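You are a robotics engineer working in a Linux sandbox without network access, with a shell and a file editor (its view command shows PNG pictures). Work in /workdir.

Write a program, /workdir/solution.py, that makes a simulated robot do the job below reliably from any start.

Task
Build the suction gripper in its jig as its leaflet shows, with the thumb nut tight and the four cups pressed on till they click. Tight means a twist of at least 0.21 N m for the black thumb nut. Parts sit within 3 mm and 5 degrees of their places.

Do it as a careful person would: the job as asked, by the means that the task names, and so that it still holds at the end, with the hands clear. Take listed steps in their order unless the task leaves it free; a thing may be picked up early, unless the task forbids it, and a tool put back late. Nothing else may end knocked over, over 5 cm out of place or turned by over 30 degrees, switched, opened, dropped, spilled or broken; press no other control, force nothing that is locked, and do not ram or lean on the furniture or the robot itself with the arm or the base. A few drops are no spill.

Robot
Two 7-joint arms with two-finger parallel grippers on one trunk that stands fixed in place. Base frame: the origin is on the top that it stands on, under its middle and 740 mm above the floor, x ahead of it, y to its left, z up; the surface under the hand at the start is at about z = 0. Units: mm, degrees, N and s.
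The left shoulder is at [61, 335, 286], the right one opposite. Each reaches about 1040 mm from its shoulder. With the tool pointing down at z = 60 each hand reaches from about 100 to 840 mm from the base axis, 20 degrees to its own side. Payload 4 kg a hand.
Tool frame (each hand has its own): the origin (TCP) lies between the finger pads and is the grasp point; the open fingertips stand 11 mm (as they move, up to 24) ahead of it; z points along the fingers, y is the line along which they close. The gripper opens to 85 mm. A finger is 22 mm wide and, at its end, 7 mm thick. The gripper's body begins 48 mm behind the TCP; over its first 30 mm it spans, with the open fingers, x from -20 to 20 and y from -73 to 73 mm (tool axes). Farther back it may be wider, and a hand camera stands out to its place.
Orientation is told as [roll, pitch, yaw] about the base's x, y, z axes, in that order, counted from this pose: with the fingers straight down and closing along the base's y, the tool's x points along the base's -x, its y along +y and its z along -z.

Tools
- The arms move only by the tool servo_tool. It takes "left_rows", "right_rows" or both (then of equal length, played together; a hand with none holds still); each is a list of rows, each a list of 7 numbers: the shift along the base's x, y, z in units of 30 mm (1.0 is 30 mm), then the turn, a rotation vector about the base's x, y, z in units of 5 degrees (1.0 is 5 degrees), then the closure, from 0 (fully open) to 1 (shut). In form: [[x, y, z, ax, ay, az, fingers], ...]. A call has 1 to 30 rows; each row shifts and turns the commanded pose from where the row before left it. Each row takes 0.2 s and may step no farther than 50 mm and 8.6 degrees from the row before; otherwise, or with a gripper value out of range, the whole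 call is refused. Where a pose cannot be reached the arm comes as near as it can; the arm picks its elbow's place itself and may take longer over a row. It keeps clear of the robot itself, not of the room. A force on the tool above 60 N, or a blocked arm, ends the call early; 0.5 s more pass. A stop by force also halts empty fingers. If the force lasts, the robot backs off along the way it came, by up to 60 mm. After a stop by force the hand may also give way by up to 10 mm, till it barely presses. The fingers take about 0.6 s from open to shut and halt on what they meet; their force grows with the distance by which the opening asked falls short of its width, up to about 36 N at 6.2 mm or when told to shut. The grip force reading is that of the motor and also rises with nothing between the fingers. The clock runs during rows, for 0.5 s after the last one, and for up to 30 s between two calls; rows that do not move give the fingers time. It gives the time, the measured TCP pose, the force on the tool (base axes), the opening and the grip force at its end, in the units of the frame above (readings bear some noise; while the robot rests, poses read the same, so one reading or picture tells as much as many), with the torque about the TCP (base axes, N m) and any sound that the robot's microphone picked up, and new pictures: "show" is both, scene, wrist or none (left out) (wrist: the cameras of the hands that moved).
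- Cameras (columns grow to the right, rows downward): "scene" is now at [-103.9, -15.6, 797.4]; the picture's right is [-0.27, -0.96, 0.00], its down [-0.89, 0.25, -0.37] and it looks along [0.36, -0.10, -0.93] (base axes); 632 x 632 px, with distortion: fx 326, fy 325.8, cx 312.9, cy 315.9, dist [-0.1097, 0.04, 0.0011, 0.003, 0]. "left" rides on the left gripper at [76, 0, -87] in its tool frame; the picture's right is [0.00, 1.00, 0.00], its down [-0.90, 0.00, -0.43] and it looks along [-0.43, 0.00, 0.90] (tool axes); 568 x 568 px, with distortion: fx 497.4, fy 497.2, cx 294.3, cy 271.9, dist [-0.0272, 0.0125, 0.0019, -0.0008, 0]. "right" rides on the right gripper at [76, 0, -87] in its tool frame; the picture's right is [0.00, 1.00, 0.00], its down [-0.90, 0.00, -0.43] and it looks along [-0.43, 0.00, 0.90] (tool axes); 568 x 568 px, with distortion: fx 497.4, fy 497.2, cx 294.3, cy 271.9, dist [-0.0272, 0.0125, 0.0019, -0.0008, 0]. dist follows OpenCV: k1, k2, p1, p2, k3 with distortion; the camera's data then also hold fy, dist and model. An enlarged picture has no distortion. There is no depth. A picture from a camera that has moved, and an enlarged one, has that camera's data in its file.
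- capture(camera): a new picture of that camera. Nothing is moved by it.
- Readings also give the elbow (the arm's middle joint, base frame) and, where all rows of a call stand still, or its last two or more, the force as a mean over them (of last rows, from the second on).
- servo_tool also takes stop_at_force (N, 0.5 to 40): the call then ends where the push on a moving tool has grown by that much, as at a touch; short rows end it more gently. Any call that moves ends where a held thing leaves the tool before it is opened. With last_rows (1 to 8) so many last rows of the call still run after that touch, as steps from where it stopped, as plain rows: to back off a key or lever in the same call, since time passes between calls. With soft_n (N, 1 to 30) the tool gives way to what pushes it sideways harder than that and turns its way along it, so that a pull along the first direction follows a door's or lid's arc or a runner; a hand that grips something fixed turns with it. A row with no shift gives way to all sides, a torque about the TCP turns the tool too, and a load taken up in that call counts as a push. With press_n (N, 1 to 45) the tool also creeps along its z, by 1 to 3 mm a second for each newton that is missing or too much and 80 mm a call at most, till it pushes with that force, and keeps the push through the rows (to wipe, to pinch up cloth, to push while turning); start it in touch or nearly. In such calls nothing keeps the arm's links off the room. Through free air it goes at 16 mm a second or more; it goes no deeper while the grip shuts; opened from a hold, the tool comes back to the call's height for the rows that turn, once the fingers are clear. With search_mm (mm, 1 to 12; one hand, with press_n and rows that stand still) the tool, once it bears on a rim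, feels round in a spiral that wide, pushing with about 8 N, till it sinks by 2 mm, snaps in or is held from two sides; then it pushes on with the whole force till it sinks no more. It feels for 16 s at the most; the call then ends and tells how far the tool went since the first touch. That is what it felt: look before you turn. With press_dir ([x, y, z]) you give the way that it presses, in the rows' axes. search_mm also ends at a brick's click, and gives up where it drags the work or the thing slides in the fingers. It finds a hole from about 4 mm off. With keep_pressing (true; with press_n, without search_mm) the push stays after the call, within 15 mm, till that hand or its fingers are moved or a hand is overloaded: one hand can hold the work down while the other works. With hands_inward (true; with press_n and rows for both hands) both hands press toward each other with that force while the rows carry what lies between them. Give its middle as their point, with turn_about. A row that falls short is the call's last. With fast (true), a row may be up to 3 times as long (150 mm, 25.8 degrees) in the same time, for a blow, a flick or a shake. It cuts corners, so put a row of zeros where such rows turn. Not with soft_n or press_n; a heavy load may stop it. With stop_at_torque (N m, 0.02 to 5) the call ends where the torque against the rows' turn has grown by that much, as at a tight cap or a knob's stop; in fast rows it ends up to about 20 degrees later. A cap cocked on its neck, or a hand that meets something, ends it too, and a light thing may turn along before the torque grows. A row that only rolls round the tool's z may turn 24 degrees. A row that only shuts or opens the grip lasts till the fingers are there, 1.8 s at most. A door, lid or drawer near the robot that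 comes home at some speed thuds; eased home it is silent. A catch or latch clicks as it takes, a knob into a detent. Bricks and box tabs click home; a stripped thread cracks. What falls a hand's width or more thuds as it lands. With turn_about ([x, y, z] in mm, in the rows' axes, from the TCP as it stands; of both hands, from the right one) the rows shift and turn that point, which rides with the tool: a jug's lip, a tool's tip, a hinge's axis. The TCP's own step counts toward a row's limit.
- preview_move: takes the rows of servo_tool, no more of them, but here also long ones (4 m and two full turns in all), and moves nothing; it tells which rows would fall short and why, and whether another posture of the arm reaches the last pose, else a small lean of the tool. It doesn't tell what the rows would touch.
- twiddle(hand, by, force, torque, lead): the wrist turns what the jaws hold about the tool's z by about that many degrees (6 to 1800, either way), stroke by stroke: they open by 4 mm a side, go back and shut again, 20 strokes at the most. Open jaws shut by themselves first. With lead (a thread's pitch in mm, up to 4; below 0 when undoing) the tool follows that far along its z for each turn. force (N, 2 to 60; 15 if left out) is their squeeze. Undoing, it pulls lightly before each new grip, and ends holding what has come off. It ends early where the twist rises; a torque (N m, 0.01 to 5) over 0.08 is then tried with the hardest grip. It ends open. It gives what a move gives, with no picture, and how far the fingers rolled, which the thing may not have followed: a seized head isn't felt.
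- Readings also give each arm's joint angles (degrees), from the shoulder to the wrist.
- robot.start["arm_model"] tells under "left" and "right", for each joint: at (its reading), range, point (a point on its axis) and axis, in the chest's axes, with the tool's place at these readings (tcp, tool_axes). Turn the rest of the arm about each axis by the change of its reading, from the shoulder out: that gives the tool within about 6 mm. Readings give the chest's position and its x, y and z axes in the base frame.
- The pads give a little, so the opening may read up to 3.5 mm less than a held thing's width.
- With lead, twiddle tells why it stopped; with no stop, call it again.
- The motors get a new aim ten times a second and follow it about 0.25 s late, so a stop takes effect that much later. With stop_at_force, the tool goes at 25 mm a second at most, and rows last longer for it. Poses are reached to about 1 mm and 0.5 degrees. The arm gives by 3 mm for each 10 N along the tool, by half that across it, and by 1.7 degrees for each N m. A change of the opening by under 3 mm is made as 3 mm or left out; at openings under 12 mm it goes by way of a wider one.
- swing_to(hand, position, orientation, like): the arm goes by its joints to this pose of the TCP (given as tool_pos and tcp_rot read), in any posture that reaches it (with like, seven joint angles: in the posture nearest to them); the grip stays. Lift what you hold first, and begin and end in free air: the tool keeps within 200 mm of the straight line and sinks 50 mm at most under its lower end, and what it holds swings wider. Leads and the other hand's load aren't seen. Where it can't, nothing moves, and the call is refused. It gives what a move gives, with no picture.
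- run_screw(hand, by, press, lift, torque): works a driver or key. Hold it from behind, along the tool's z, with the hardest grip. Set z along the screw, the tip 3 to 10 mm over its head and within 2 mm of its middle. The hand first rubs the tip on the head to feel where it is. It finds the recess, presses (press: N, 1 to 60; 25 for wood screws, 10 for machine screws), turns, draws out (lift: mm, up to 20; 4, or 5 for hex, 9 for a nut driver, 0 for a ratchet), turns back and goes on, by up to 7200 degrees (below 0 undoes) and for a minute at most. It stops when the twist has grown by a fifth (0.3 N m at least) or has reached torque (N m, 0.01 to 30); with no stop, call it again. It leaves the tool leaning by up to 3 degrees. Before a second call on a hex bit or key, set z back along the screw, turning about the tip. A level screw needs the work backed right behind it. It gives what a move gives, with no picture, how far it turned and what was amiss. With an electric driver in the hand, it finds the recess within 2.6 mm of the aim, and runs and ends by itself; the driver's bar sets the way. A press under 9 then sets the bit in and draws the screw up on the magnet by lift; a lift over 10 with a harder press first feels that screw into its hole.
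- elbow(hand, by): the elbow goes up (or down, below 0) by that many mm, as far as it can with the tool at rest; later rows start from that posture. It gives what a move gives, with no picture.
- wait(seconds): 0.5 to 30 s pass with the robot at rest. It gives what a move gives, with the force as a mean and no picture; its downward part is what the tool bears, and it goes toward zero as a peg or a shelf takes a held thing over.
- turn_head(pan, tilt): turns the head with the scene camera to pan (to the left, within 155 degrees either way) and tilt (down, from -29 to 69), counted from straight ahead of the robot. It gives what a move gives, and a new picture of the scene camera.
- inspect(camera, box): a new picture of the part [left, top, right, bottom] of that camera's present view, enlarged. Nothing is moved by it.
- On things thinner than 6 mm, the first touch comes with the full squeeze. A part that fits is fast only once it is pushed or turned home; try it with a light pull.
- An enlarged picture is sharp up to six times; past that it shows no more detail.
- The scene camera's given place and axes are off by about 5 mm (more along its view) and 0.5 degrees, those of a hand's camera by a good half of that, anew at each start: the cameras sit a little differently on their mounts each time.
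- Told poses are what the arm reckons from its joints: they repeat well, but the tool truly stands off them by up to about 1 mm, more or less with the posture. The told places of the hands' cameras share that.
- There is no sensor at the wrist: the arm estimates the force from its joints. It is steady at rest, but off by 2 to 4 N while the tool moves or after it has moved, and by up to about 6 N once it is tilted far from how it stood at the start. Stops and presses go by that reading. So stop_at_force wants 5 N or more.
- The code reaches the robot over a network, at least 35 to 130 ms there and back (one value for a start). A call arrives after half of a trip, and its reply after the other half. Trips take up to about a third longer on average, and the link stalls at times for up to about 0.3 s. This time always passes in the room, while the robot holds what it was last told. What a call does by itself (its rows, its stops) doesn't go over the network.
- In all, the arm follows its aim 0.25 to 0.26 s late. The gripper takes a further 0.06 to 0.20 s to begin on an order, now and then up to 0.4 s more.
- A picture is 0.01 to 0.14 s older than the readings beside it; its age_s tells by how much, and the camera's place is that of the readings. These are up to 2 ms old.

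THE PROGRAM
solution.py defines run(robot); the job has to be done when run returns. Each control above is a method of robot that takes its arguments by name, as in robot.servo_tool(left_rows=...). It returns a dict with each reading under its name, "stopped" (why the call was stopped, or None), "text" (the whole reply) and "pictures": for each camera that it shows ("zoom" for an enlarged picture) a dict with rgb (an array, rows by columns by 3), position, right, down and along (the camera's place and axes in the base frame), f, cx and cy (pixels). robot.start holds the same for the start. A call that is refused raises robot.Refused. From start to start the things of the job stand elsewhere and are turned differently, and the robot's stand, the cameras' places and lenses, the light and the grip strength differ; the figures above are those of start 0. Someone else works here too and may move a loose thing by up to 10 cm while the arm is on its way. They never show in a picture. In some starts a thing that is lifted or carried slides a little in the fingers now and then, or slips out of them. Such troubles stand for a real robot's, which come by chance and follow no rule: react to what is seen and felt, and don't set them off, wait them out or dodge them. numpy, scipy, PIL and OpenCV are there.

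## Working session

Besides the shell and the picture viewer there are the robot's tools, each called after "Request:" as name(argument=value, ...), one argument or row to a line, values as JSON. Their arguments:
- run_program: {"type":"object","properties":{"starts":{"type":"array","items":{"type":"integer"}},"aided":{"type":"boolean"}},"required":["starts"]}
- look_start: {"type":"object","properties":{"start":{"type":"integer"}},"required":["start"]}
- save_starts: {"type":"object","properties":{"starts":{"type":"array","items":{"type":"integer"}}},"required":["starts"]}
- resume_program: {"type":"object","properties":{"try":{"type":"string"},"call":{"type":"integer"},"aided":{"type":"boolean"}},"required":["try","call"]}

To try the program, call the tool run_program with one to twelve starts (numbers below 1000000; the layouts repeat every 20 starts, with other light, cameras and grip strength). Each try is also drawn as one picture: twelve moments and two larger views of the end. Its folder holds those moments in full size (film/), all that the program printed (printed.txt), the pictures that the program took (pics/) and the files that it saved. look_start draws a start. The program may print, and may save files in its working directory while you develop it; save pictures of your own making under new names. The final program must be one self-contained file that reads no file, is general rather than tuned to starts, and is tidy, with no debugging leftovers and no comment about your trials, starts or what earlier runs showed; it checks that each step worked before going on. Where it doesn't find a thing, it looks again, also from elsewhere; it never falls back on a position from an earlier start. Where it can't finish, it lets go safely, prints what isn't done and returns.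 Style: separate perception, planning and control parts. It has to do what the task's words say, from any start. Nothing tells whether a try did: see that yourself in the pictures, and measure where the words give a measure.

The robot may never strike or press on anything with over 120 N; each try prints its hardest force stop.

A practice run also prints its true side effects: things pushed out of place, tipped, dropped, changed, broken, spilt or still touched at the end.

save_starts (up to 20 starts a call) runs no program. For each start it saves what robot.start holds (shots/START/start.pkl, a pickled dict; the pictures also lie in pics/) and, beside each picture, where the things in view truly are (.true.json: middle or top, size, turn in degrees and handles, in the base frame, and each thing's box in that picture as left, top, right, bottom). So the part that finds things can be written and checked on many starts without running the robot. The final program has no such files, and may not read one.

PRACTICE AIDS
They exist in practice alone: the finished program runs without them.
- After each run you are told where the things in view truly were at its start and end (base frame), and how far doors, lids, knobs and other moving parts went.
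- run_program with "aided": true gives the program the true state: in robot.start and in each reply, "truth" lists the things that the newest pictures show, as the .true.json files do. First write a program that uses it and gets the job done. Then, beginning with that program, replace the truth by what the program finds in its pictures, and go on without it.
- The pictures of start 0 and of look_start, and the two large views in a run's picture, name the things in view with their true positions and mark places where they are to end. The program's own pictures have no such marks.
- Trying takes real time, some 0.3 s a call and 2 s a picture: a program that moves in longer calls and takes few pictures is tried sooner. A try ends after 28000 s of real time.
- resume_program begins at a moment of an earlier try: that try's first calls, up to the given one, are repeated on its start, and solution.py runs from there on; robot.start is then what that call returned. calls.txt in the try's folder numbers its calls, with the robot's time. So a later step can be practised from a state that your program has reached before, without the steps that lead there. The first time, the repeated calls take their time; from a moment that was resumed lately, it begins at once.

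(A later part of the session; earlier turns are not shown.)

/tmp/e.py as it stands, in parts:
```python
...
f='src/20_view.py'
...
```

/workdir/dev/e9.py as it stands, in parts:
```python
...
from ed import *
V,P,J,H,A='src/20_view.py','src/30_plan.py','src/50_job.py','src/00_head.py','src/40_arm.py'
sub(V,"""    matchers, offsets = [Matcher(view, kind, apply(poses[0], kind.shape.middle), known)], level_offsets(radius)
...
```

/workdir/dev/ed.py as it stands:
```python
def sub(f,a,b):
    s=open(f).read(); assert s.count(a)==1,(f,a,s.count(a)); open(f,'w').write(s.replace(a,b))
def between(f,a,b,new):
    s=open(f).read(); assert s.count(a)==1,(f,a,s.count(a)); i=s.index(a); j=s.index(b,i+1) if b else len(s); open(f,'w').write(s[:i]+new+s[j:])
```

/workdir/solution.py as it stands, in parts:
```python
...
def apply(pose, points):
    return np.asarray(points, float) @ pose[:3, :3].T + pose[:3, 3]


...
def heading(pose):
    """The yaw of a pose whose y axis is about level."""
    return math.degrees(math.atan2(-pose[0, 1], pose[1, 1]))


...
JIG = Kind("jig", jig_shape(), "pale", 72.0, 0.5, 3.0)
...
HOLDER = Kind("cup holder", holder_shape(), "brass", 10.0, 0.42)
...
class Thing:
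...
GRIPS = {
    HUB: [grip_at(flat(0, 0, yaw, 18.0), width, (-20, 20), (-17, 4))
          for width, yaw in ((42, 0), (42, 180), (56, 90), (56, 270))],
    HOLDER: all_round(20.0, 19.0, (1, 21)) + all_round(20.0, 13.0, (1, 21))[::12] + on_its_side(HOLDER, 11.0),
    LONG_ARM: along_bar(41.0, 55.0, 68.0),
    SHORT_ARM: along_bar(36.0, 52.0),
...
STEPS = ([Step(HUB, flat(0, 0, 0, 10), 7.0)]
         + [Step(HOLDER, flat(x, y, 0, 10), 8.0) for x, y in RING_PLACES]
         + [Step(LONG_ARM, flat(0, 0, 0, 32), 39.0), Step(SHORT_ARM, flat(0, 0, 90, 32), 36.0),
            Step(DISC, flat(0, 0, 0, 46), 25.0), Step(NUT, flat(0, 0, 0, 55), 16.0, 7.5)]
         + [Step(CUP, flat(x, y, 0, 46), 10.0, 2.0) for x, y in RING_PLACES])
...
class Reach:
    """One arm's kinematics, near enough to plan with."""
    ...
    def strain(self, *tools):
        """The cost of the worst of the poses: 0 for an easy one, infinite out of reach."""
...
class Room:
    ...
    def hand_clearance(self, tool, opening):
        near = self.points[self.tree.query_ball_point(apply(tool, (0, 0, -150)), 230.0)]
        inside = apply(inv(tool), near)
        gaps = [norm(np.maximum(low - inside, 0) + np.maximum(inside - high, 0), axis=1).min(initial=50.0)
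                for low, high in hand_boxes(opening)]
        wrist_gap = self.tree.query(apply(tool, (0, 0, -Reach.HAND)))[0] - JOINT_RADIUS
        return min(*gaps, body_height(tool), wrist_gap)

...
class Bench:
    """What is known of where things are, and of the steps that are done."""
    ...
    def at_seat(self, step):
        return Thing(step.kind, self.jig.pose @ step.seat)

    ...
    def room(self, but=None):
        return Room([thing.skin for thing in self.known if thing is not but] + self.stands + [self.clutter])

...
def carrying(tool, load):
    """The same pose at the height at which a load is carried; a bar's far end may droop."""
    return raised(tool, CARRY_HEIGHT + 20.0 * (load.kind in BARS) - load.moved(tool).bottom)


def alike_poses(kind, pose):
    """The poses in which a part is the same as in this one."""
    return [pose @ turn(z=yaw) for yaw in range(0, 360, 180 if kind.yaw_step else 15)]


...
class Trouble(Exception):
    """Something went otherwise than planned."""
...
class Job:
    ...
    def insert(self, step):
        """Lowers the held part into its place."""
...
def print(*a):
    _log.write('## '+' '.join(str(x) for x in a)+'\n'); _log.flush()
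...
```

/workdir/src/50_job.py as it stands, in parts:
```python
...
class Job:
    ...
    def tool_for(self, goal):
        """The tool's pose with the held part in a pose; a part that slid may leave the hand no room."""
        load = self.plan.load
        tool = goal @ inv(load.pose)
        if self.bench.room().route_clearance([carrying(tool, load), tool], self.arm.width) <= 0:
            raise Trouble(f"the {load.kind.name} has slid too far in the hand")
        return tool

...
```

```bash
cd /workdir; cat > /tmp/c77.py <<'E'
import sys,glob,pickle; sys.path.insert(0,'/workdir'); sys.dont_write_bytecode=True
from solution import *
run='/workdir/runs/049_start77'
D=pickle.load(open(sorted(glob.glob(run+'/survey*.pkl'),key=lambda f:int(f.split('survey')[-1][:-4]))[0],'rb'))
K={k.name:k for k in GRIPS}; SH=[(60,330,285.8),(60,-330,285.8)]; R={'left':Reach(SH[0]),'right':Reach(SH[1])}
b=Bench(SH); b.jig=Thing(JIG,D['jig']); b.clutter=D['clutter']; b.loose=[Thing(K[x[0]],x[1],.7) for x in D['loose'] if x[0]!='hub' and norm(x[1][:2,3]-(125,-262))>20]; b.done=[STEPS[0]]
h=[v for v in pickle.load(open(run+'/fits.pkl','rb')) if v['tag']=='held' and v['n']==71][0]
load=Thing(HOLDER,inv(h['tool'])@h['out'][1]); room=b.room(); seat=b.at_seat(STEPS[1]).pose
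for pose in alike_poses(HOLDER,seat):
    tool=pose@inv(load.pose)
    if R['left'].strain(tool,carrying(tool,load))<math.inf:
        print(round(heading(tool)),round(R['left'].strain(tool,carrying(tool,load)),1),'closed',round(room.hand_clearance(tool,20.1),1),'open',round(room.hand_clearance(tool,30),1),'carry',round(room.hand_clearance(carrying(tool,load),20.1),1),'wrist',round(room.tree.query(apply(tool,(0,0,-309.5)))[0]-68))
E
python3 /tmp/c77.py
```

```text
Traceback (most recent call last):
  File "/tmp/c77.py", line 12, in <module>
    print(round(heading(tool)),round(R['left'].strain(tool,carrying(tool,load)),1),'closed',round(room.hand_clearance(tool,20.1),1),'open',round(room.hand_clearance(tool,30),1),'carry',round(room.hand_clearance(carrying(tool,load),20.1),1),'wrist',round(room.tree.query(apply(tool,(0,0,-309.5)))[0]-68))
    ~~~~~^^^^^^^^^^^^^^^^^^^^^^^^^^^^^^^^^^^^^^^^^^^^^^^^^^^^^^^^^^^^^^^^^^^^^^^^^^^^^^^^^^^^^^^^^^^^^^^^^^^^^^^^^^^^^^^^^^^^^^^^^^^^^^^^^^^^^^^^^^^^^^^^^^^^^^^^^^^^^^^^^^^^^^^^^^^^^^^^^^^^^^^^^^^^^^^^^^^^^^^^^^^^^^^^^^^^^^^^^^^^^^^^^^^^^^^^^^^^^^^^^^^^^^^^^^^^^^^^^^^^^^^^^^^^^^^^^^^^^^^^^^^^^^^^^^^^^^
  File "/workdir/solution.py", line 2232, in print
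    _log.write('## '+' '.join(str(x) for x in a)+'\n'); _log.flush()
    ^^^^^^^^^^
AttributeError: 'NoneType' object has no attribute 'write'
```

```bash
cd /workdir; sed -i 's/^from solution import \*/from solution import *\nfrom builtins import print/' /tmp/c77.py; python3 /tmp/c77.py
```

```text
-75 10.2 closed 0.1 open 1.9 carry 50.0 wrist 173
-30 9.9 closed 0.8 open 1.6 carry 50.0 wrist 169
-15 6.5 closed 0.1 open 1.9 carry 50.0 wrist 164
0 2.9 closed 0.0 open 2.0 carry 50.0 wrist 157
15 1.7 closed 0.1 open 1.7 carry 49.9 wrist 161
30 1.1 closed 0.8 open 1.6 carry 49.6 wrist 174
45 0.7 closed 0.1 open 1.9 carry 50.0 wrist 187
60 0.4 closed 0.0 open 2.0 carry 50.0 wrist 186
75 0.2 closed 0.1 open 1.7 carry 50.0 wrist 196
90 0.1 closed 0.8 open 1.6 carry 50.0 wrist 200
105 0.0 closed 0.1 open 1.9 carry 50.0 wrist 200
120 0.0 closed 0.0 open 2.0 carry 50.0 wrist 203
135 0.0 closed 0.1 open 1.7 carry 50.0 wrist 207
150 0.0 closed 0.8 open 1.6 carry 48.9 wrist 192
165 0.1 closed 0.1 open 1.9 carry 49.1 wrist 182
-180 0.2 closed 0.0 open 2.0 carry 50.0 wrist 179
-165 0.4 closed 0.1 open 1.7 carry 50.0 wrist 182
-150 0.6 closed 0.8 open 1.6 carry 50.0 wrist 192
-135 1.0 closed 0.1 open 1.9 carry 50.0 wrist 208
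-120 1.5 closed 0.0 open 2.0 carry 50.0 wrist 229
-105 2.5 closed 0.1 open 1.7 carry 50.0 wrist 218
-90 5.4 closed 0.8 open 1.6 carry 50.0 wrist 193
```

```bash
cd /workdir; python3 - <<'E'
import sys; sys.path.insert(0,'dev'); sys.dont_write_bytecode=True
from ed import *
sub('src/50_job.py','''raise Trouble(f"the {load.kind.name} has slid too far in the hand")''','''raise Trouble(f"the hand has no room to put the {load.kind.name} down as it holds it")''')
E
./build.sh final; awk 'length>110' solution.py | wc -l; grep -c 'shim\|pickle\|open(' solution.py; md5sum solution.py; cp solution.py /tmp/solution_final_c.py
```

```text
2225 solution.py
0
0
bdef8565b21d5a5a5822bb2a4e417a3f  solution.py
```

Request:
run_program(
  starts=[84,85,86,87,88,89,90,91,92,93,94,95],
)

```text
start 84: the program ran to its end; ended at 723 s after 298 calls; force stops 0; side effects: none; picture: runs/050_start84/film.png
truly, at the start (base frame, mm): gripper hub middle [481.0, 130.0, 31.0], turned -57.0 degrees; brass cup holder middle [291.0, -274.0, 23.0], turned -133.0 degrees; brass cup holder middle [301.0, -342.0, 23.0], turned -113.0 degrees; brass cup holder middle [336.0, -231.0, 23.0], turned 74.0 degrees; brass cup holder middle [454.0, -249.0, 23.0], turned -92.0 degrees; long blue arm middle [273.0, 154.0, 7.0], turned -78.0 degrees; short black arm middle [389.0, 185.0, 7.0], turned 98.0 degrees; clamp disc middle [487.0, -153.0, 5.0], turned -24.0 degrees; black thumb nut middle [116.0, -253.0, 7.0], turned 153.0 degrees; red suction cup middle [201.0, 149.0, 15.0], turned 108.0 degrees; red suction cup middle [158.0, -20.0, 15.0], turned 174.0 degrees; red suction cup middle [485.0, 0.0, 15.0], turned 78.0 degrees; red suction cup middle [225.0, -231.0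, 15.0], turned 71.0 degrees; gripper leaflet middle [634.0, -50.0, 133.0], turned -90.0 degrees; black top cover middle [405.0, -420.0, 9.0], turned 180.0 degrees; green light insert middle [305.0, -440.0, 16.0], turned 180.0 degrees
truly, at the end (base frame, mm): gripper hub middle [320.0, -50.0, 41.0], turned -90.0 degrees; brass cup holder middle [320.0, 16.0, 33.0], turned -111.0 degrees; brass cup holder middle [370.0, -50.0, 33.0], turned -113.0 degrees; brass cup holder middle [320.0, -116.0, 33.0], turned 74.0 degrees; brass cup holder middle [270.0, -50.0, 33.0], turned -77.0 degrees; long blue arm middle [320.0, -50.0, 39.0], turned -90.0 degrees; short black arm middle [320.0, -50.0, 39.0], turned 0.0 degrees; clamp disc middle [320.0, -50.0, 50.0], turned 5.0 degrees; black thumb nut middle [320.0, -50.0, 62.0], turned 133.0 degrees; red suction cup middle [320.0, -116.0, 62.0], turned 77.0 degrees; red suction cup middle [320.0, 16.0, 62.0], turned -156.0 degrees; red suction cup middle [370.0, -50.0, 62.0], turned 93.0 degrees; red suction cup middle [270.0, -50.0, 62.0], turned 101.0 degrees; orange lens middle [395.0, -520.0, 26.0], turned 180.0 degrees; black terminal base middle [285.0, -530.0, 21.0], turned 180.0 degrees; red light insert middle [445.0, -610.0, 16.0], turned 180.0 degrees

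start 85: the program ran to its end; ended at 726 s after 301 calls; force stops 0; side effects: none; picture: runs/050_start85/film.png
truly, at the start (base frame, mm): gripper hub middle [179.0, 22.0, 31.0], turned -46.0 degrees; brass cup holder middle [291.0, -145.0, 23.0], turned 87.0 degrees; brass cup holder middle [473.0, -110.0, 23.0], turned 54.0 degrees; brass cup holder middle [426.0, -60.0, 23.0], turned -133.0 degrees; brass cup holder middle [491.0, -170.0, 23.0], turned -5.0 degrees; long blue arm middle [375.0, 327.0, 7.0], turned 0.0 degrees; short black arm middle [370.0, 217.0, 7.0], turned 4.0 degrees; clamp disc middle [131.0, 151.0, 5.0], turned -175.0 degrees; black thumb nut middle [403.0, -178.0, 7.0], turned -78.0 degrees; red suction cup middle [304.0, -231.0, 15.0], turned 147.0 degrees; red suction cup middle [483.0, 13.0, 15.0], turned -157.0 degrees; red suction cup middle [121.0, -141.0, 15.0], turned -112.0 degrees; red suction cup middle [186.0, -104.0, 15.0], turned 70.0 degrees; black top cover middle [405.0, -320.0, 9.0], turned -180.0 degrees; orange lens middle [395.0, -420.0, 26.0], turned -180.0 degrees; green light insert middle [305.0, -340.0, 16.0], turned -180.0 degrees
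truly, at the end (base frame, mm): gripper hub middle [320.0, 50.0, 41.0], turned -90.0 degrees; brass cup holder middle [320.0, 116.0, 33.0], turned 102.0 degrees; brass cup holder middle [270.0, 50.0, 33.0], turned 145.0 degrees; brass cup holder middle [320.0, -16.0, 33.0], turned -119.0 degrees; brass cup holder middle [370.0, 50.0, 33.0], turned 71.0 degrees; long blue arm middle [320.0, 49.0, 39.0], turned -90.0 degrees; short black arm middle [320.0, 50.0, 39.0], turned 1.0 degrees; clamp disc middle [320.0, 50.0, 50.0], turned 153.0 degrees; black thumb nut middle [320.0, 50.0, 62.0], turned -81.0 degrees; red suction cup middle [270.0, 50.0, 62.0], turned 178.0 degrees; red suction cup middle [370.0, 50.0, 62.0], turned -142.0 degrees; red suction cup middle [320.0, 116.0, 62.0], turned -66.0 degrees; red suction cup middle [320.0, -16.0, 62.0], turned 85.0 degrees; red light insert middle [445.0, -510.0, 16.0], turned -180.0 degrees; orange lens middle [395.0, -420.0, 26.0], turned -180.0 degrees; black terminal base middle [285.0, -430.0, 21.0], turned -180.0 degrees

start 86: the program ran to its end; ended at 877 s after 380 calls; force stops 0; side effects: none; picture: runs/050_start86/film.png
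truly, at the start (base frame, mm): gripper hub middle [91.0, 56.0, 31.0], turned -174.0 degrees; brass cup holder middle [300.0, -354.0, 23.0], turned -113.0 degrees; brass cup holder middle [149.0, -116.0, 23.0], turned 19.0 degrees; brass cup holder middle [351.0, -377.0, 23.0], turned 177.0 degrees; brass cup holder middle [346.0, -269.0, 23.0], turned 175.0 degrees; long blue arm middle [171.0, 205.0, 7.0], turned -43.0 degrees; short black arm middle [433.0, -114.0, 7.0], turned -83.0 degrees; clamp disc middle [472.0, 138.0, 5.0], turned -36.0 degrees; black thumb nut middle [391.0, -233.0, 7.0], turned -23.0 degrees; red suction cup middle [336.0, 253.0, 15.0], turned 180.0 degrees; red suction cup middle [200.0, 31.0, 15.0], turned -122.0 degrees; red suction cup middle [125.0, -237.0, 15.0], turned 49.0 degrees; red suction cup middle [187.0, -57.0, 15.0], turned -18.0 degrees; black top cover middle [405.0, -420.0, 9.0], turned 180.0 degrees; gripper leaflet middle [634.0, -50.0, 133.0], turned -90.0 degrees; green light insert middle [305.0, -440.0, 16.0], turned 180.0 degrees
truly, at the end (base frame, mm): gripper hub middle [320.0, -50.0, 41.0], turned 90.0 degrees; brass cup holder middle [320.0, 16.0, 33.0], turned 54.0 degrees; brass cup holder middle [370.0, -50.0, 33.0], turned -139.0 degrees; long blue arm middle [320.0, -50.0, 39.0], turned -90.0 degrees; short black arm middle [319.0, -50.0, 39.0], turned 180.0 degrees; clamp disc middle [320.0, -51.0, 50.0], turned -67.0 degrees; black thumb nut middle [320.0, -50.0, 62.0], turned -51.0 degrees; red suction cup middle [370.0, -50.0, 62.0], turned 149.0 degrees; red suction cup middle [320.0, -116.0, 62.0], turned -122.0 degrees; red suction cup middle [270.0, -50.0, 62.0], turned 48.0 degrees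; red suction cup middle [320.0, 16.0, 62.0], turned -1.0 degrees; orange lens middle [395.0, -520.0, 26.0], turned 180.0 degrees; black terminal base middle [285.0, -530.0, 21.0], turned 180.0 degrees; red light insert middle [445.0, -610.0, 16.0], turned 180.0 degrees; green light insert middle [305.0, -440.0, 16.0], turned 180.0 degrees; black top cover middle [405.0, -420.0, 9.0], turned 180.0 degrees
hub: the hand has no room to put the hub down as it holds it
clamp disc: the part has slipped out of the right hand

start 87: the program ran to its end; ended at 824 s after 335 calls; force stops 0; side effects: none; picture: runs/050_start87/film.png
truly, at the start (base frame, mm): gripper hub middle [173.0, 248.0, 31.0], turned 71.0 degrees; brass cup holder middle [430.0, 40.0, 23.0], turned 179.0 degrees; brass cup holder middle [304.0, -205.0, 23.0], turned 55.0 degrees; brass cup holder middle [189.0, -264.0, 23.0], turned -61.0 degrees; brass cup holder middle [494.0, -174.0, 23.0], turned 173.0 degrees; long blue arm middle [318.0, 216.0, 7.0], turned -19.0 degrees; short black arm middle [453.0, 179.0, 7.0], turned -108.0 degrees; clamp disc middle [207.0, 117.0, 5.0], turned 15.0 degrees; black thumb nut middle [168.0, -35.0, 7.0], turned -64.0 degrees; red suction cup middle [516.0, -123.0, 15.0], turned -151.0 degrees; red suction cup middle [465.0, -236.0, 15.0], turned 17.0 degrees; red suction cup middle [88.0, 48.0, 15.0], turned 125.0 degrees; red suction cup middle [408.0, -122.0, 15.0], turned -171.0 degrees; gripper leaflet middle [626.0, 164.0, 133.0], turned -91.0 degrees; black top cover middle [405.0, -320.0, 9.0], turned -180.0 degrees; green light insert middle [305.0, -340.0, 16.0], turned -180.0 degrees
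truly, at the end (base frame, mm): gripper hub middle [320.0, 50.0, 41.0], turned 90.0 degrees; brass cup holder middle [270.0, 50.0, 33.0], turned 180.0 degrees; brass cup holder middle [320.0, 116.0, 33.0], turned 85.0 degrees; brass cup holder middle [320.0, -16.0, 33.0], turned -33.0 degrees; brass cup holder middle [370.0, 50.0, 33.0], turned -143.0 degrees; long blue arm middle [320.0, 50.0, 39.0], turned 90.0 degrees; short black arm middle [320.0, 50.0, 39.0], turned -180.0 degrees; clamp disc middle [320.0, 51.0, 50.0], turned 0.0 degrees; black thumb nut middle [320.0, 50.0, 62.0], turned -61.0 degrees; red suction cup middle [270.0, 50.0, 62.0], turned -121.0 degrees; red suction cup middle [370.0, 50.0, 62.0], turned 48.0 degrees; red suction cup middle [320.0, 116.0, 62.0], turned 94.0 degrees; red suction cup middle [320.0, -16.0, 62.0], turned -156.0 degrees; red light insert middle [445.0, -510.0, 16.0], turned -180.0 degrees; orange lens middle [395.0, -420.0, 26.0], turned -180.0 degrees; black terminal base middle [285.0, -430.0, 21.0], turned -180.0 degrees
thumb nut: the thumb nut isn't where it was

start 88: the program ran to its end; ended at 1375 s after 581 calls; force stops 0; side effects: none; picture: runs/050_start88/film.png
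truly, at the start (base frame, mm): gripper hub middle [388.0, -182.0, 31.0], turned 0.0 degrees; brass cup holder middle [240.0, -197.0, 23.0], turned -53.0 degrees; brass cup holder middle [293.0, -259.0, 23.0], turned 153.0 degrees; brass cup holder middle [172.0, -35.0, 23.0], turned -76.0 degrees; brass cup holder middle [226.0, -248.0, 23.0], turned 115.0 degrees; long blue arm middle [323.0, 175.0, 7.0], turned -134.0 degrees; short black arm middle [183.0, 124.0, 7.0], turned -65.0 degrees; clamp disc middle [442.0, -35.0, 5.0], turned 16.0 degrees; black thumb nut middle [463.0, -294.0, 7.0], turned 102.0 degrees; red suction cup middle [259.0, -342.0, 15.0], turned -116.0 degrees; red suction cup middle [329.0, 73.0, 15.0], turned 117.0 degrees; red suction cup middle [157.0, -145.0, 15.0], turned 92.0 degrees; red suction cup middle [57.0, -191.0, 15.0], turned -64.0 degrees; gripper leaflet middle [584.0, -50.0, 133.0], turned -90.0 degrees; orange lens middle [345.0, -520.0, 26.0], turned 180.0 degrees; red light insert middle [395.0, -610.0, 16.0], turned 180.0 degrees
truly, at the end (base frame, mm): gripper hub middle [270.0, -50.0, 41.0], turned 90.0 degrees; brass cup holder middle [270.0, -116.0, 33.0], turned -82.0 degrees; brass cup holder middle [220.0, -50.0, 33.0], turned -161.0 degrees; brass cup holder middle [270.0, 16.0, 33.0], turned -76.0 degrees; brass cup holder middle [296.0, -95.0, 20.0], turned -97.0 degrees; long blue arm middle [323.0, 175.0, 7.0], turned -134.0 degrees; short black arm middle [183.0, 124.0, 7.0], turned -65.0 degrees; clamp disc middle [442.0, -35.0, 5.0], turned 16.0 degrees; black thumb nut middle [463.0, -294.0, 7.0], turned 102.0 degrees; red suction cup middle [259.0, -342.0, 15.0], turned -116.0 degrees; red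 suction cup middle [329.0, 73.0, 15.0], turned 117.0 degrees; red suction cup middle [157.0, -145.0, 15.0], turned 92.0 degrees; red suction cup middle [57.0, -191.0, 15.0], turned -64.0 degrees; orange lens middle [345.0, -520.0, 26.0], turned 180.0 degrees; red light insert middle [395.0, -610.0, 16.0], turned 180.0 degrees; black terminal base middle [235.0, -530.0, 21.0], turned 180.0 degrees
cup holder: the part has slipped out of the left hand
cup holder: no cup holder is in sight and in reach
cup holder: no cup holder is in sight and in reach
cup holder: no cup holder is in sight and in reach
cup holder: no cup holder is in sight and in reach
cup holder: no cup holder is in sight and in reach
cup holder: no cup holder is in sight and in reach
cup holder: no cup holder is in sight and in reach
cup holder: no cup holder is in sight and in reach
cup holder: no cup holder is in sight and in reach
cup holder: no cup holder is in sight and in reach
cup holder: no cup holder is in sight and in reach
cup holder: no cup holder is in sight and in reach
cup holder: no cup holder is in sight and in reach
cup holder: no cup holder is in sight and in reach
not done: cup holder, long blue arm, short black arm, clamp disc, thumb nut, suction cup, suction cup, suction cup, suction cup

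start 89: the program ran to its end; ended at 719 s after 290 calls; force stops 0; side effects: none; picture: runs/050_start89/film.png
truly, at the start (base frame, mm): gripper hub middle [410.0, 86.0, 31.0], turned 159.0 degrees; brass cup holder middle [124.0, 85.0, 23.0], turned -173.0 degrees; brass cup holder middle [410.0, -25.0, 23.0], turned 150.0 degrees; brass cup holder middle [130.0, 22.0, 23.0], turned 54.0 degrees; brass cup holder middle [164.0, 93.0, 23.0], turned -59.0 degrees; long blue arm middle [279.0, 209.0, 7.0], turned -87.0 degrees; short black arm middle [343.0, 239.0, 7.0], turned 79.0 degrees; clamp disc middle [207.0, 209.0, 5.0], turned 7.0 degrees; black thumb nut middle [259.0, -157.0, 7.0], turned -80.0 degrees; red suction cup middle [418.0, -148.0, 15.0], turned 144.0 degrees; red suction cup middle [146.0, -126.0, 15.0], turned -61.0 degrees; red suction cup middle [136.0, -66.0, 15.0], turned -139.0 degrees; red suction cup middle [339.0, -243.0, 15.0], turned 85.0 degrees; gripper leaflet middle [562.0, 50.0, 133.0], turned -89.0 degrees; black top cover middle [355.0, -370.0, 9.0], turned 180.0 degrees; green light insert middle [255.0, -390.0, 16.0], turned 180.0 degrees
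truly, at the end (base frame, mm): gripper hub middle [270.0, 0.0, 41.0], turned 90.0 degrees; brass cup holder middle [270.0, 66.0, 33.0], turned 172.0 degrees; brass cup holder middle [320.0, 0.0, 33.0], turned 133.0 degrees; brass cup holder middle [270.0, -67.0, 33.0], turned 26.0 degrees; brass cup holder middle [220.0, 0.0, 33.0], turned -41.0 degrees; long blue arm middle [270.0, 0.0, 39.0], turned -89.0 degrees; short black arm middle [270.0, 0.0, 39.0], turned 1.0 degrees; clamp disc middle [271.0, 0.0, 50.0], turned -7.0 degrees; black thumb nut middle [270.0, 0.0, 62.0], turned -94.0 degrees; red suction cup middle [320.0, 0.0, 62.0], turned 160.0 degrees; red suction cup middle [270.0, -67.0, 62.0], turned -46.0 degrees; red suction cup middle [270.0, 66.0, 62.0], turned -110.0 degrees; red suction cup middle [220.0, 0.0, 62.0], turned 101.0 degrees; orange lens middle [345.0, -470.0, 26.0], turned 180.0 degrees; red light insert middle [395.0, -560.0, 16.0], turned 180.0 degrees; black terminal base middle [235.0, -480.0, 21.0], turned 180.0 degrees

start 90: the program ran to its end; ended at 754 s after 309 calls; force stops 0; side effects: none; picture: runs/050_start90/film.png
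truly, at the start (base frame, mm): gripper hub middle [384.0, 212.0, 31.0], turned -152.0 degrees; brass cup holder middle [386.0, 128.0, 23.0], turned -161.0 degrees; brass cup holder middle [346.0, -344.0, 23.0], turned -96.0 degrees; brass cup holder middle [362.0, -215.0, 23.0], turned 37.0 degrees; brass cup holder middle [287.0, -197.0, 23.0], turned 93.0 degrees; long blue arm middle [144.0, -4.0, 7.0], turned -31.0 degrees; short black arm middle [468.0, -9.0, 7.0], turned -70.0 degrees; clamp disc middle [270.0, 181.0, 5.0], turned 8.0 degrees; black thumb nut middle [321.0, -151.0, 7.0], turned 88.0 degrees; red suction cup middle [110.0, 200.0, 15.0], turned -124.0 degrees; red suction cup middle [228.0, -235.0, 15.0], turned 37.0 degrees; red suction cup middle [447.0, -151.0, 15.0], turned 134.0 degrees; red suction cup middle [379.0, -148.0, 15.0], turned -162.0 degrees; black top cover middle [405.0, -370.0, 9.0], turned 180.0 degrees; gripper leaflet middle [622.0, -16.0, 133.0], turned -91.0 degrees; orange lens middle [395.0, -470.0, 26.0], turned 180.0 degrees
truly, at the end (base frame, mm): gripper hub middle [320.0, 0.0, 41.0], turned -89.0 degrees; brass cup holder middle [370.0, 0.0, 33.0], turned 169.0 degrees; brass cup holder middle [270.0, -1.0, 33.0], turned -64.0 degrees; brass cup holder middle [320.0, -66.0, 33.0], turned 39.0 degrees; brass cup holder middle [320.0, 66.0, 33.0], turned 108.0 degrees; long blue arm middle [320.0, 0.0, 39.0], turned -90.0 degrees; short black arm middle [320.0, 0.0, 39.0], turned -179.0 degrees; clamp disc middle [320.0, -1.0, 50.0], turned -6.0 degrees; black thumb nut middle [320.0, 0.0, 62.0], turned 73.0 degrees; red suction cup middle [320.0, 66.0, 62.0], turned -153.0 degrees; red suction cup middle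 [320.0, -66.0, 62.0], turned 54.0 degrees; red suction cup middle [370.0, 0.0, 62.0], turned 134.0 degrees; red suction cup middle [270.0, -1.0, 62.0], turned -133.0 degrees; orange lens middle [395.0, -470.0, 26.0], turned 180.0 degrees; black terminal base middle [285.0, -480.0, 21.0], turned 180.0 degrees; red light insert middle [445.0, -560.0, 16.0], turned 180.0 degrees

start 91: the program ran to its end; ended at 803 s after 313 calls; force stops 0; side effects: none; picture: runs/050_start91/film.png
truly, at the start (base frame, mm): gripper hub middle [367.0, 196.0, 31.0], turned 25.0 degrees; brass cup holder middle [259.0, -262.0, 23.0], turned -175.0 degrees; brass cup holder middle [320.0, -242.0, 23.0], turned -146.0 degrees; brass cup holder middle [445.0, -304.0, 23.0], turned 44.0 degrees; brass cup holder middle [477.0, -235.0, 23.0], turned -173.0 degrees; long blue arm middle [142.0, 9.0, 7.0], turned 180.0 degrees; short black arm middle [393.0, 85.0, 7.0], turned 26.0 degrees; clamp disc middle [249.0, 67.0, 5.0], turned -89.0 degrees; black thumb nut middle [416.0, -245.0, 7.0], turned -108.0 degrees; red suction cup middle [95.0, -105.0, 15.0], turned -70.0 degrees; red suction cup middle [430.0, -152.0, 15.0], turned 3.0 degrees; red suction cup middle [232.0, -351.0, 15.0], turned -168.0 degrees; red suction cup middle [494.0, -386.0, 15.0], turned 105.0 degrees; black top cover middle [405.0, -470.0, 9.0], turned 180.0 degrees; gripper leaflet middle [634.0, -100.0, 133.0], turned -90.0 degrees; orange lens middle [395.0, -570.0, 26.0], turned 180.0 degrees
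truly, at the end (base frame, mm): gripper hub middle [320.0, -100.0, 41.0], turned 90.0 degrees; brass cup holder middle [320.0, -34.0, 33.0], turned -158.0 degrees; brass cup holder middle [270.0, -100.0, 33.0], turned 74.0 degrees; brass cup holder middle [370.0, -100.0, 33.0], turned -157.0 degrees; long blue arm middle [320.0, -100.0, 39.0], turned 90.0 degrees; short black arm middle [320.0, -100.0, 39.0], turned 0.0 degrees; clamp disc middle [320.0, -100.0, 50.0], turned -118.0 degrees; black thumb nut middle [320.0, -100.0, 62.0], turned -105.0 degrees; red suction cup middle [320.0, -34.0, 62.0], turned -39.0 degrees; red suction cup middle [270.0, -100.0, 62.0], turned -12.0 degrees; red suction cup middle [320.0, -166.0, 62.0], turned -153.0 degrees; red suction cup middle [370.0, -100.0, 62.0], turned 150.0 degrees; orange lens middle [395.0, -570.0, 26.0], turned 180.0 degrees; black terminal base middle [285.0, -580.0, 21.0], turned 180.0 degrees; green light insert middle [305.0, -490.0, 16.0], turned 180.0 degrees; red light insert middle [445.0, -660.0, 16.0], turned 180.0 degrees

start 92: the program ran to its end; ended at 785 s after 325 calls; force stops 0; side effects: none; picture: runs/050_start92/film.png
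truly, at the start (base frame, mm): gripper hub middle [141.0, -87.0, 31.0], turned -144.0 degrees; brass cup holder middle [165.0, -186.0, 23.0], turned 156.0 degrees; brass cup holder middle [404.0, -414.0, 23.0], turned -156.0 degrees; brass cup holder middle [365.0, 80.0, 23.0], turned -155.0 degrees; brass cup holder middle [209.0, -158.0, 23.0], turned -146.0 degrees; long blue arm middle [404.0, 17.0, 7.0], turned 3.0 degrees; short black arm middle [107.0, 72.0, 7.0], turned 70.0 degrees; clamp disc middle [458.0, -212.0, 5.0], turned 5.0 degrees; black thumb nut middle [293.0, -270.0, 7.0], turned -66.0 degrees; red suction cup middle [473.0, 150.0, 15.0], turned -45.0 degrees; red suction cup middle [219.0, -63.0, 15.0], turned -127.0 degrees; red suction cup middle [339.0, -394.0, 15.0], turned 136.0 degrees; red suction cup middle [529.0, -270.0, 15.0], turned -69.0 degrees; gripper leaflet middle [622.0, 2.0, 133.0], turned -90.0 degrees; black top cover middle [405.0, -470.0, 9.0], turned 180.0 degrees; green light insert middle [305.0, -490.0, 16.0], turned 180.0 degrees
truly, at the end (base frame, mm): gripper hub middle [320.0, -100.0, 41.0], turned -90.0 degrees; brass cup holder middle [320.0, -34.0, 33.0], turned -173.0 degrees; brass cup holder middle [370.0, -100.0, 33.0], turned -112.0 degrees; brass cup holder middle [270.0, -100.0, 33.0], turned -139.0 degrees; long blue arm middle [320.0, -100.0, 39.0], turned -89.0 degrees; short black arm middle [320.0, -100.0, 39.0], turned 1.0 degrees; clamp disc middle [320.0, -101.0, 50.0], turned 35.0 degrees; black thumb nut middle [320.0, -100.0, 62.0], turned -83.0 degrees; red suction cup middle [320.0, -166.0, 62.0], turned -90.0 degrees; red suction cup middle [320.0, -34.0, 62.0], turned -112.0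 degrees; red suction cup middle [370.0, -100.0, 62.0], turned -179.0 degrees; red suction cup middle [270.0, -100.0, 62.0], turned -8.0 degrees; orange lens middle [395.0, -570.0, 26.0], turned 180.0 degrees; black terminal base middle [285.0, -580.0, 21.0], turned 180.0 degrees; green light insert middle [305.0, -490.0, 16.0], turned 180.0 degrees; red light insert middle [445.0, -660.0, 16.0], turned 180.0 degrees

start 93: the program ran to its end; ended at 770 s after 295 calls; force stops 0; side effects: none; picture: runs/050_start93/film.png
truly, at the start (base frame, mm): gripper hub middle [273.0, 173.0, 31.0], turned 62.0 degrees; brass cup holder middle [365.0, -231.0, 23.0], turned -153.0 degrees; brass cup holder middle [195.0, -260.0, 23.0], turned 14.0 degrees; brass cup holder middle [484.0, -172.0, 23.0], turned 89.0 degrees; brass cup holder middle [308.0, -268.0, 23.0], turned -82.0 degrees; long blue arm middle [404.0, 255.0, 7.0], turned 120.0 degrees; short black arm middle [393.0, 124.0, 7.0], turned 161.0 degrees; clamp disc middle [266.0, 286.0, 5.0], turned 33.0 degrees; black thumb nut middle [170.0, -37.0, 7.0], turned -75.0 degrees; red suction cup middle [396.0, -132.0, 15.0], turned -150.0 degrees; red suction cup middle [166.0, 42.0, 15.0], turned 107.0 degrees; red suction cup middle [330.0, -150.0, 15.0], turned -157.0 degrees; red suction cup middle [147.0, -124.0, 15.0], turned 43.0 degrees; black top cover middle [405.0, -370.0, 9.0], turned -180.0 degrees; orange lens middle [395.0, -470.0, 26.0], turned -180.0 degrees; green light insert middle [305.0, -390.0, 16.0], turned -180.0 degrees
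truly, at the end (base frame, mm): gripper hub middle [320.0, 0.0, 41.0], turned 90.0 degrees; brass cup holder middle [270.0, 0.0, 33.0], turned -118.0 degrees; brass cup holder middle [320.0, 66.0, 33.0], turned 45.0 degrees; brass cup holder middle [370.0, 0.0, 33.0], turned 120.0 degrees; brass cup holder middle [320.0, -66.0, 33.0], turned -66.0 degrees; long blue arm middle [320.0, 0.0, 39.0], turned 90.0 degrees; short black arm middle [320.0, 1.0, 39.0], turned 0.0 degrees; clamp disc middle [320.0, 1.0, 50.0], turned 18.0 degrees; black thumb nut middle [320.0, 0.0, 62.0], turned -116.0 degrees; red suction cup middle [370.0, 0.0, 62.0], turned -134.0 degrees; red suction cup middle [320.0, -66.0, 62.0], turned 122.0 degrees; red suction cup middle [270.0, 0.0, 62.0], turned -142.0 degrees; red suction cup middle [320.0, 66.0, 62.0], turned 74.0 degrees; orange lens middle [395.0, -470.0, 26.0], turned -180.0 degrees; black terminal base middle [285.0, -480.0, 21.0], turned -180.0 degrees; red light insert middle [445.0, -560.0, 16.0], turned -180.0 degrees

start 94: the program ran to its end; ended at 1012 s after 460 calls; force stops 0; side effects: none; picture: runs/050_start94/film.png
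truly, at the start (base frame, mm): gripper hub middle [407.0, 38.0, 31.0], turned -4.0 degrees; brass cup holder middle [401.0, -267.0, 23.0], turned -178.0 degrees; brass cup holder middle [152.0, -163.0, 23.0], turned 88.0 degrees; brass cup holder middle [57.0, -78.0, 23.0], turned 64.0 degrees; brass cup holder middle [408.0, -89.0, 23.0], turned 127.0 degrees; long blue arm middle [329.0, 173.0, 7.0], turned 25.0 degrees; short black arm middle [246.0, -277.0, 7.0], turned -71.0 degrees; clamp disc middle [206.0, 189.0, 5.0], turned -100.0 degrees; black thumb nut middle [436.0, -178.0, 7.0], turned 126.0 degrees; red suction cup middle [450.0, -348.0, 15.0], turned -122.0 degrees; red suction cup middle [185.0, -408.0, 15.0], turned 129.0 degrees; red suction cup middle [258.0, -385.0, 15.0], turned 94.0 degrees; stack light leaflet middle [583.0, -720.0, 133.0], turned -90.0 degrees; orange lens middle [345.0, -570.0, 26.0], turned 180.0 degrees; red light insert middle [395.0, -660.0, 16.0], turned 180.0 degrees; gripper leaflet middle [584.0, -100.0, 133.0], turned -90.0 degrees
truly, at the end (base frame, mm): gripper hub middle [270.0, -100.0, 41.0], turned 90.0 degrees; brass cup holder middle [220.0, -100.0, 33.0], turned -162.0 degrees; brass cup holder middle [270.0, -34.0, 33.0], turned 103.0 degrees; brass cup holder middle [270.0, -166.0, 33.0], turned 90.0 degrees; brass cup holder middle [320.0, -100.0, 33.0], turned 127.0 degrees; long blue arm middle [270.0, -100.0, 39.0], turned 90.0 degrees; short black arm middle [270.0, -100.0, 39.0], turned 0.0 degrees; clamp disc middle [270.0, -101.0, 50.0], turned -129.0 degrees; black thumb nut middle [270.0, -100.0, 62.0], turned 124.0 degrees; red suction cup middle [220.0, -100.0, 62.0], turned -63.0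 degrees; red suction cup middle [270.0, -34.0, 62.0], turned 129.0 degrees; red suction cup middle [320.0, -100.0, 62.0], turned -66.0 degrees; red suction cup middle [270.0, -166.0, 62.0], turned 110.0 degrees; orange lens middle [345.0, -570.0, 26.0], turned 180.0 degrees; black terminal base middle [235.0, -580.0, 21.0], turned 180.0 degrees; red light insert middle [395.0, -660.0, 16.0], turned 180.0 degrees
suction cup: the suction cup isn't in the hand as it should be
the suction cup isn't in the hand as it should be; lowering it where it is

start 95: the program ran to its end; ended at 1102 s after 474 calls; force stops 0; side effects: none; picture: runs/050_start95/film.png
truly, at the start (base frame, mm): gripper hub middle [216.0, 169.0, 31.0], turned -21.0 degrees; brass cup holder middle [160.0, -98.0, 23.0], turned 29.0 degrees; brass cup holder middle [199.0, 37.0, 23.0], turned 45.0 degrees; brass cup holder middle [354.0, -183.0, 23.0], turned 41.0 degrees; brass cup holder middle [446.0, -123.0, 23.0], turned -1.0 degrees; long blue arm middle [439.0, 228.0, 7.0], turned -4.0 degrees; short black arm middle [360.0, 58.0, 7.0], turned 3.0 degrees; clamp disc middle [195.0, 260.0, 5.0], turned 133.0 degrees; black thumb nut middle [97.0, -238.0, 7.0], turned -32.0 degrees; red suction cup middle [237.0, -164.0, 15.0], turned 75.0 degrees; red suction cup middle [331.0, 150.0, 15.0], turned 54.0 degrees; red suction cup middle [241.0, -402.0, 15.0], turned -118.0 degrees; red suction cup middle [446.0, -191.0, 15.0], turned -99.0 degrees; gripper leaflet middle [599.0, -115.0, 133.0], turned -84.0 degrees; black top cover middle [405.0, -420.0, 9.0], turned 180.0 degrees; green light insert middle [305.0, -440.0, 16.0], turned 180.0 degrees
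truly, at the end (base frame, mm): gripper hub middle [320.0, -50.0, 41.0], turned -90.0 degrees; brass cup holder middle [320.0, 16.0, 33.0], turned 42.0 degrees; brass cup holder middle [320.0, -117.0, 33.0], turned 43.0 degrees; brass cup holder middle [270.0, -50.0, 33.0], turned 33.0 degrees; brass cup holder middle [370.0, -51.0, 33.0], turned -32.0 degrees; long blue arm middle [320.0, -51.0, 39.0], turned -89.0 degrees; short black arm middle [320.0, -50.0, 39.0], turned -179.0 degrees; clamp disc middle [320.0, -50.0, 50.0], turned 104.0 degrees; black thumb nut middle [320.0, -50.0, 62.0], turned -60.0 degrees; red suction cup middle [320.0, 16.0, 62.0], turned 79.0 degrees; red suction cup middle [270.0, -50.0, 62.0], turned 53.0 degrees; red suction cup middle [320.0, -117.0, 62.0], turned -104.0 degrees; red suction cup middle [370.0, -51.0, 62.0], turned -85.0 degrees; orange lens middle [395.0, -520.0, 26.0], turned 180.0 degrees; black terminal base middle [285.0, -530.0, 21.0], turned 180.0 degrees; red light insert middle [445.0, -610.0, 16.0], turned 180.0 degrees
cup holder: a part in the jig isn't seated
cup holder: the hand has no room to put the cup holder down as it holds it
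long blue arm: the part has slipped out of the right hand
```

```bash
cd /workdir; ls runs/050_start88/pics/*.png | sed -n '30,50p' | xargs -n1 basename | tr '\n' ' '; sed -n '95,135p' runs/050_start88/calls.txt | awk '{printf "%s:%s ",$1,$4}'; python3 - <<'E'
import cv2,glob,numpy as np
F=sorted(glob.glob('/workdir/runs/050_start88/pics/*.png'))
I=[cv2.imread(f) for f in F[-14:-6]]
I=[cv2.resize(i,(400,400),interpolation=cv2.INTER_AREA) for i in I]
cv2.imwrite('/tmp/a.png',np.vstack([np.hstack(I[:4]),np.hstack(I[4:])])); print(F[-14:-6][0])
E
```

```text
100_zoom.png 106_zoom.png 111_scene.png 112_zoom.png 113_zoom.png 125_zoom.png 130_zoom.png 136_zoom.png 139_zoom.png 141_zoom.png 146_zoom.png 148_zoom.png 151_zoom.png 156_zoom.png 159_zoom.png 161_zoom.png 166_zoom.png 168_zoom.png 171_zoom.png 176_zoom.png 180_zoom.png 95:swing_to 96:swing_to 97:swing_to 98:swing_to 99:swing_to 100:swing_to 101:inspect 102:servo_tool 103:swing_to 104:swing_to 105:swing_to 106:inspect 107:servo_tool 108:swing_to 109:swing_to 110:swing_to 111:inspect 112:servo_tool 113:inspect 114:servo_tool 115:inspect 116:servo_tool 117:servo_tool 118:servo_tool 119:servo_tool 120:inspect 121:servo_tool 122:inspect 123:servo_tool 124:inspect 125:servo_tool 126:servo_tool 127:servo_tool 128:servo_tool 129:inspect 130:servo_tool 131:inspect 132:servo_tool 133:inspect 134:servo_tool 135:servo_tool /workdir/runs/050_start88/pics/561_zoom.png
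```

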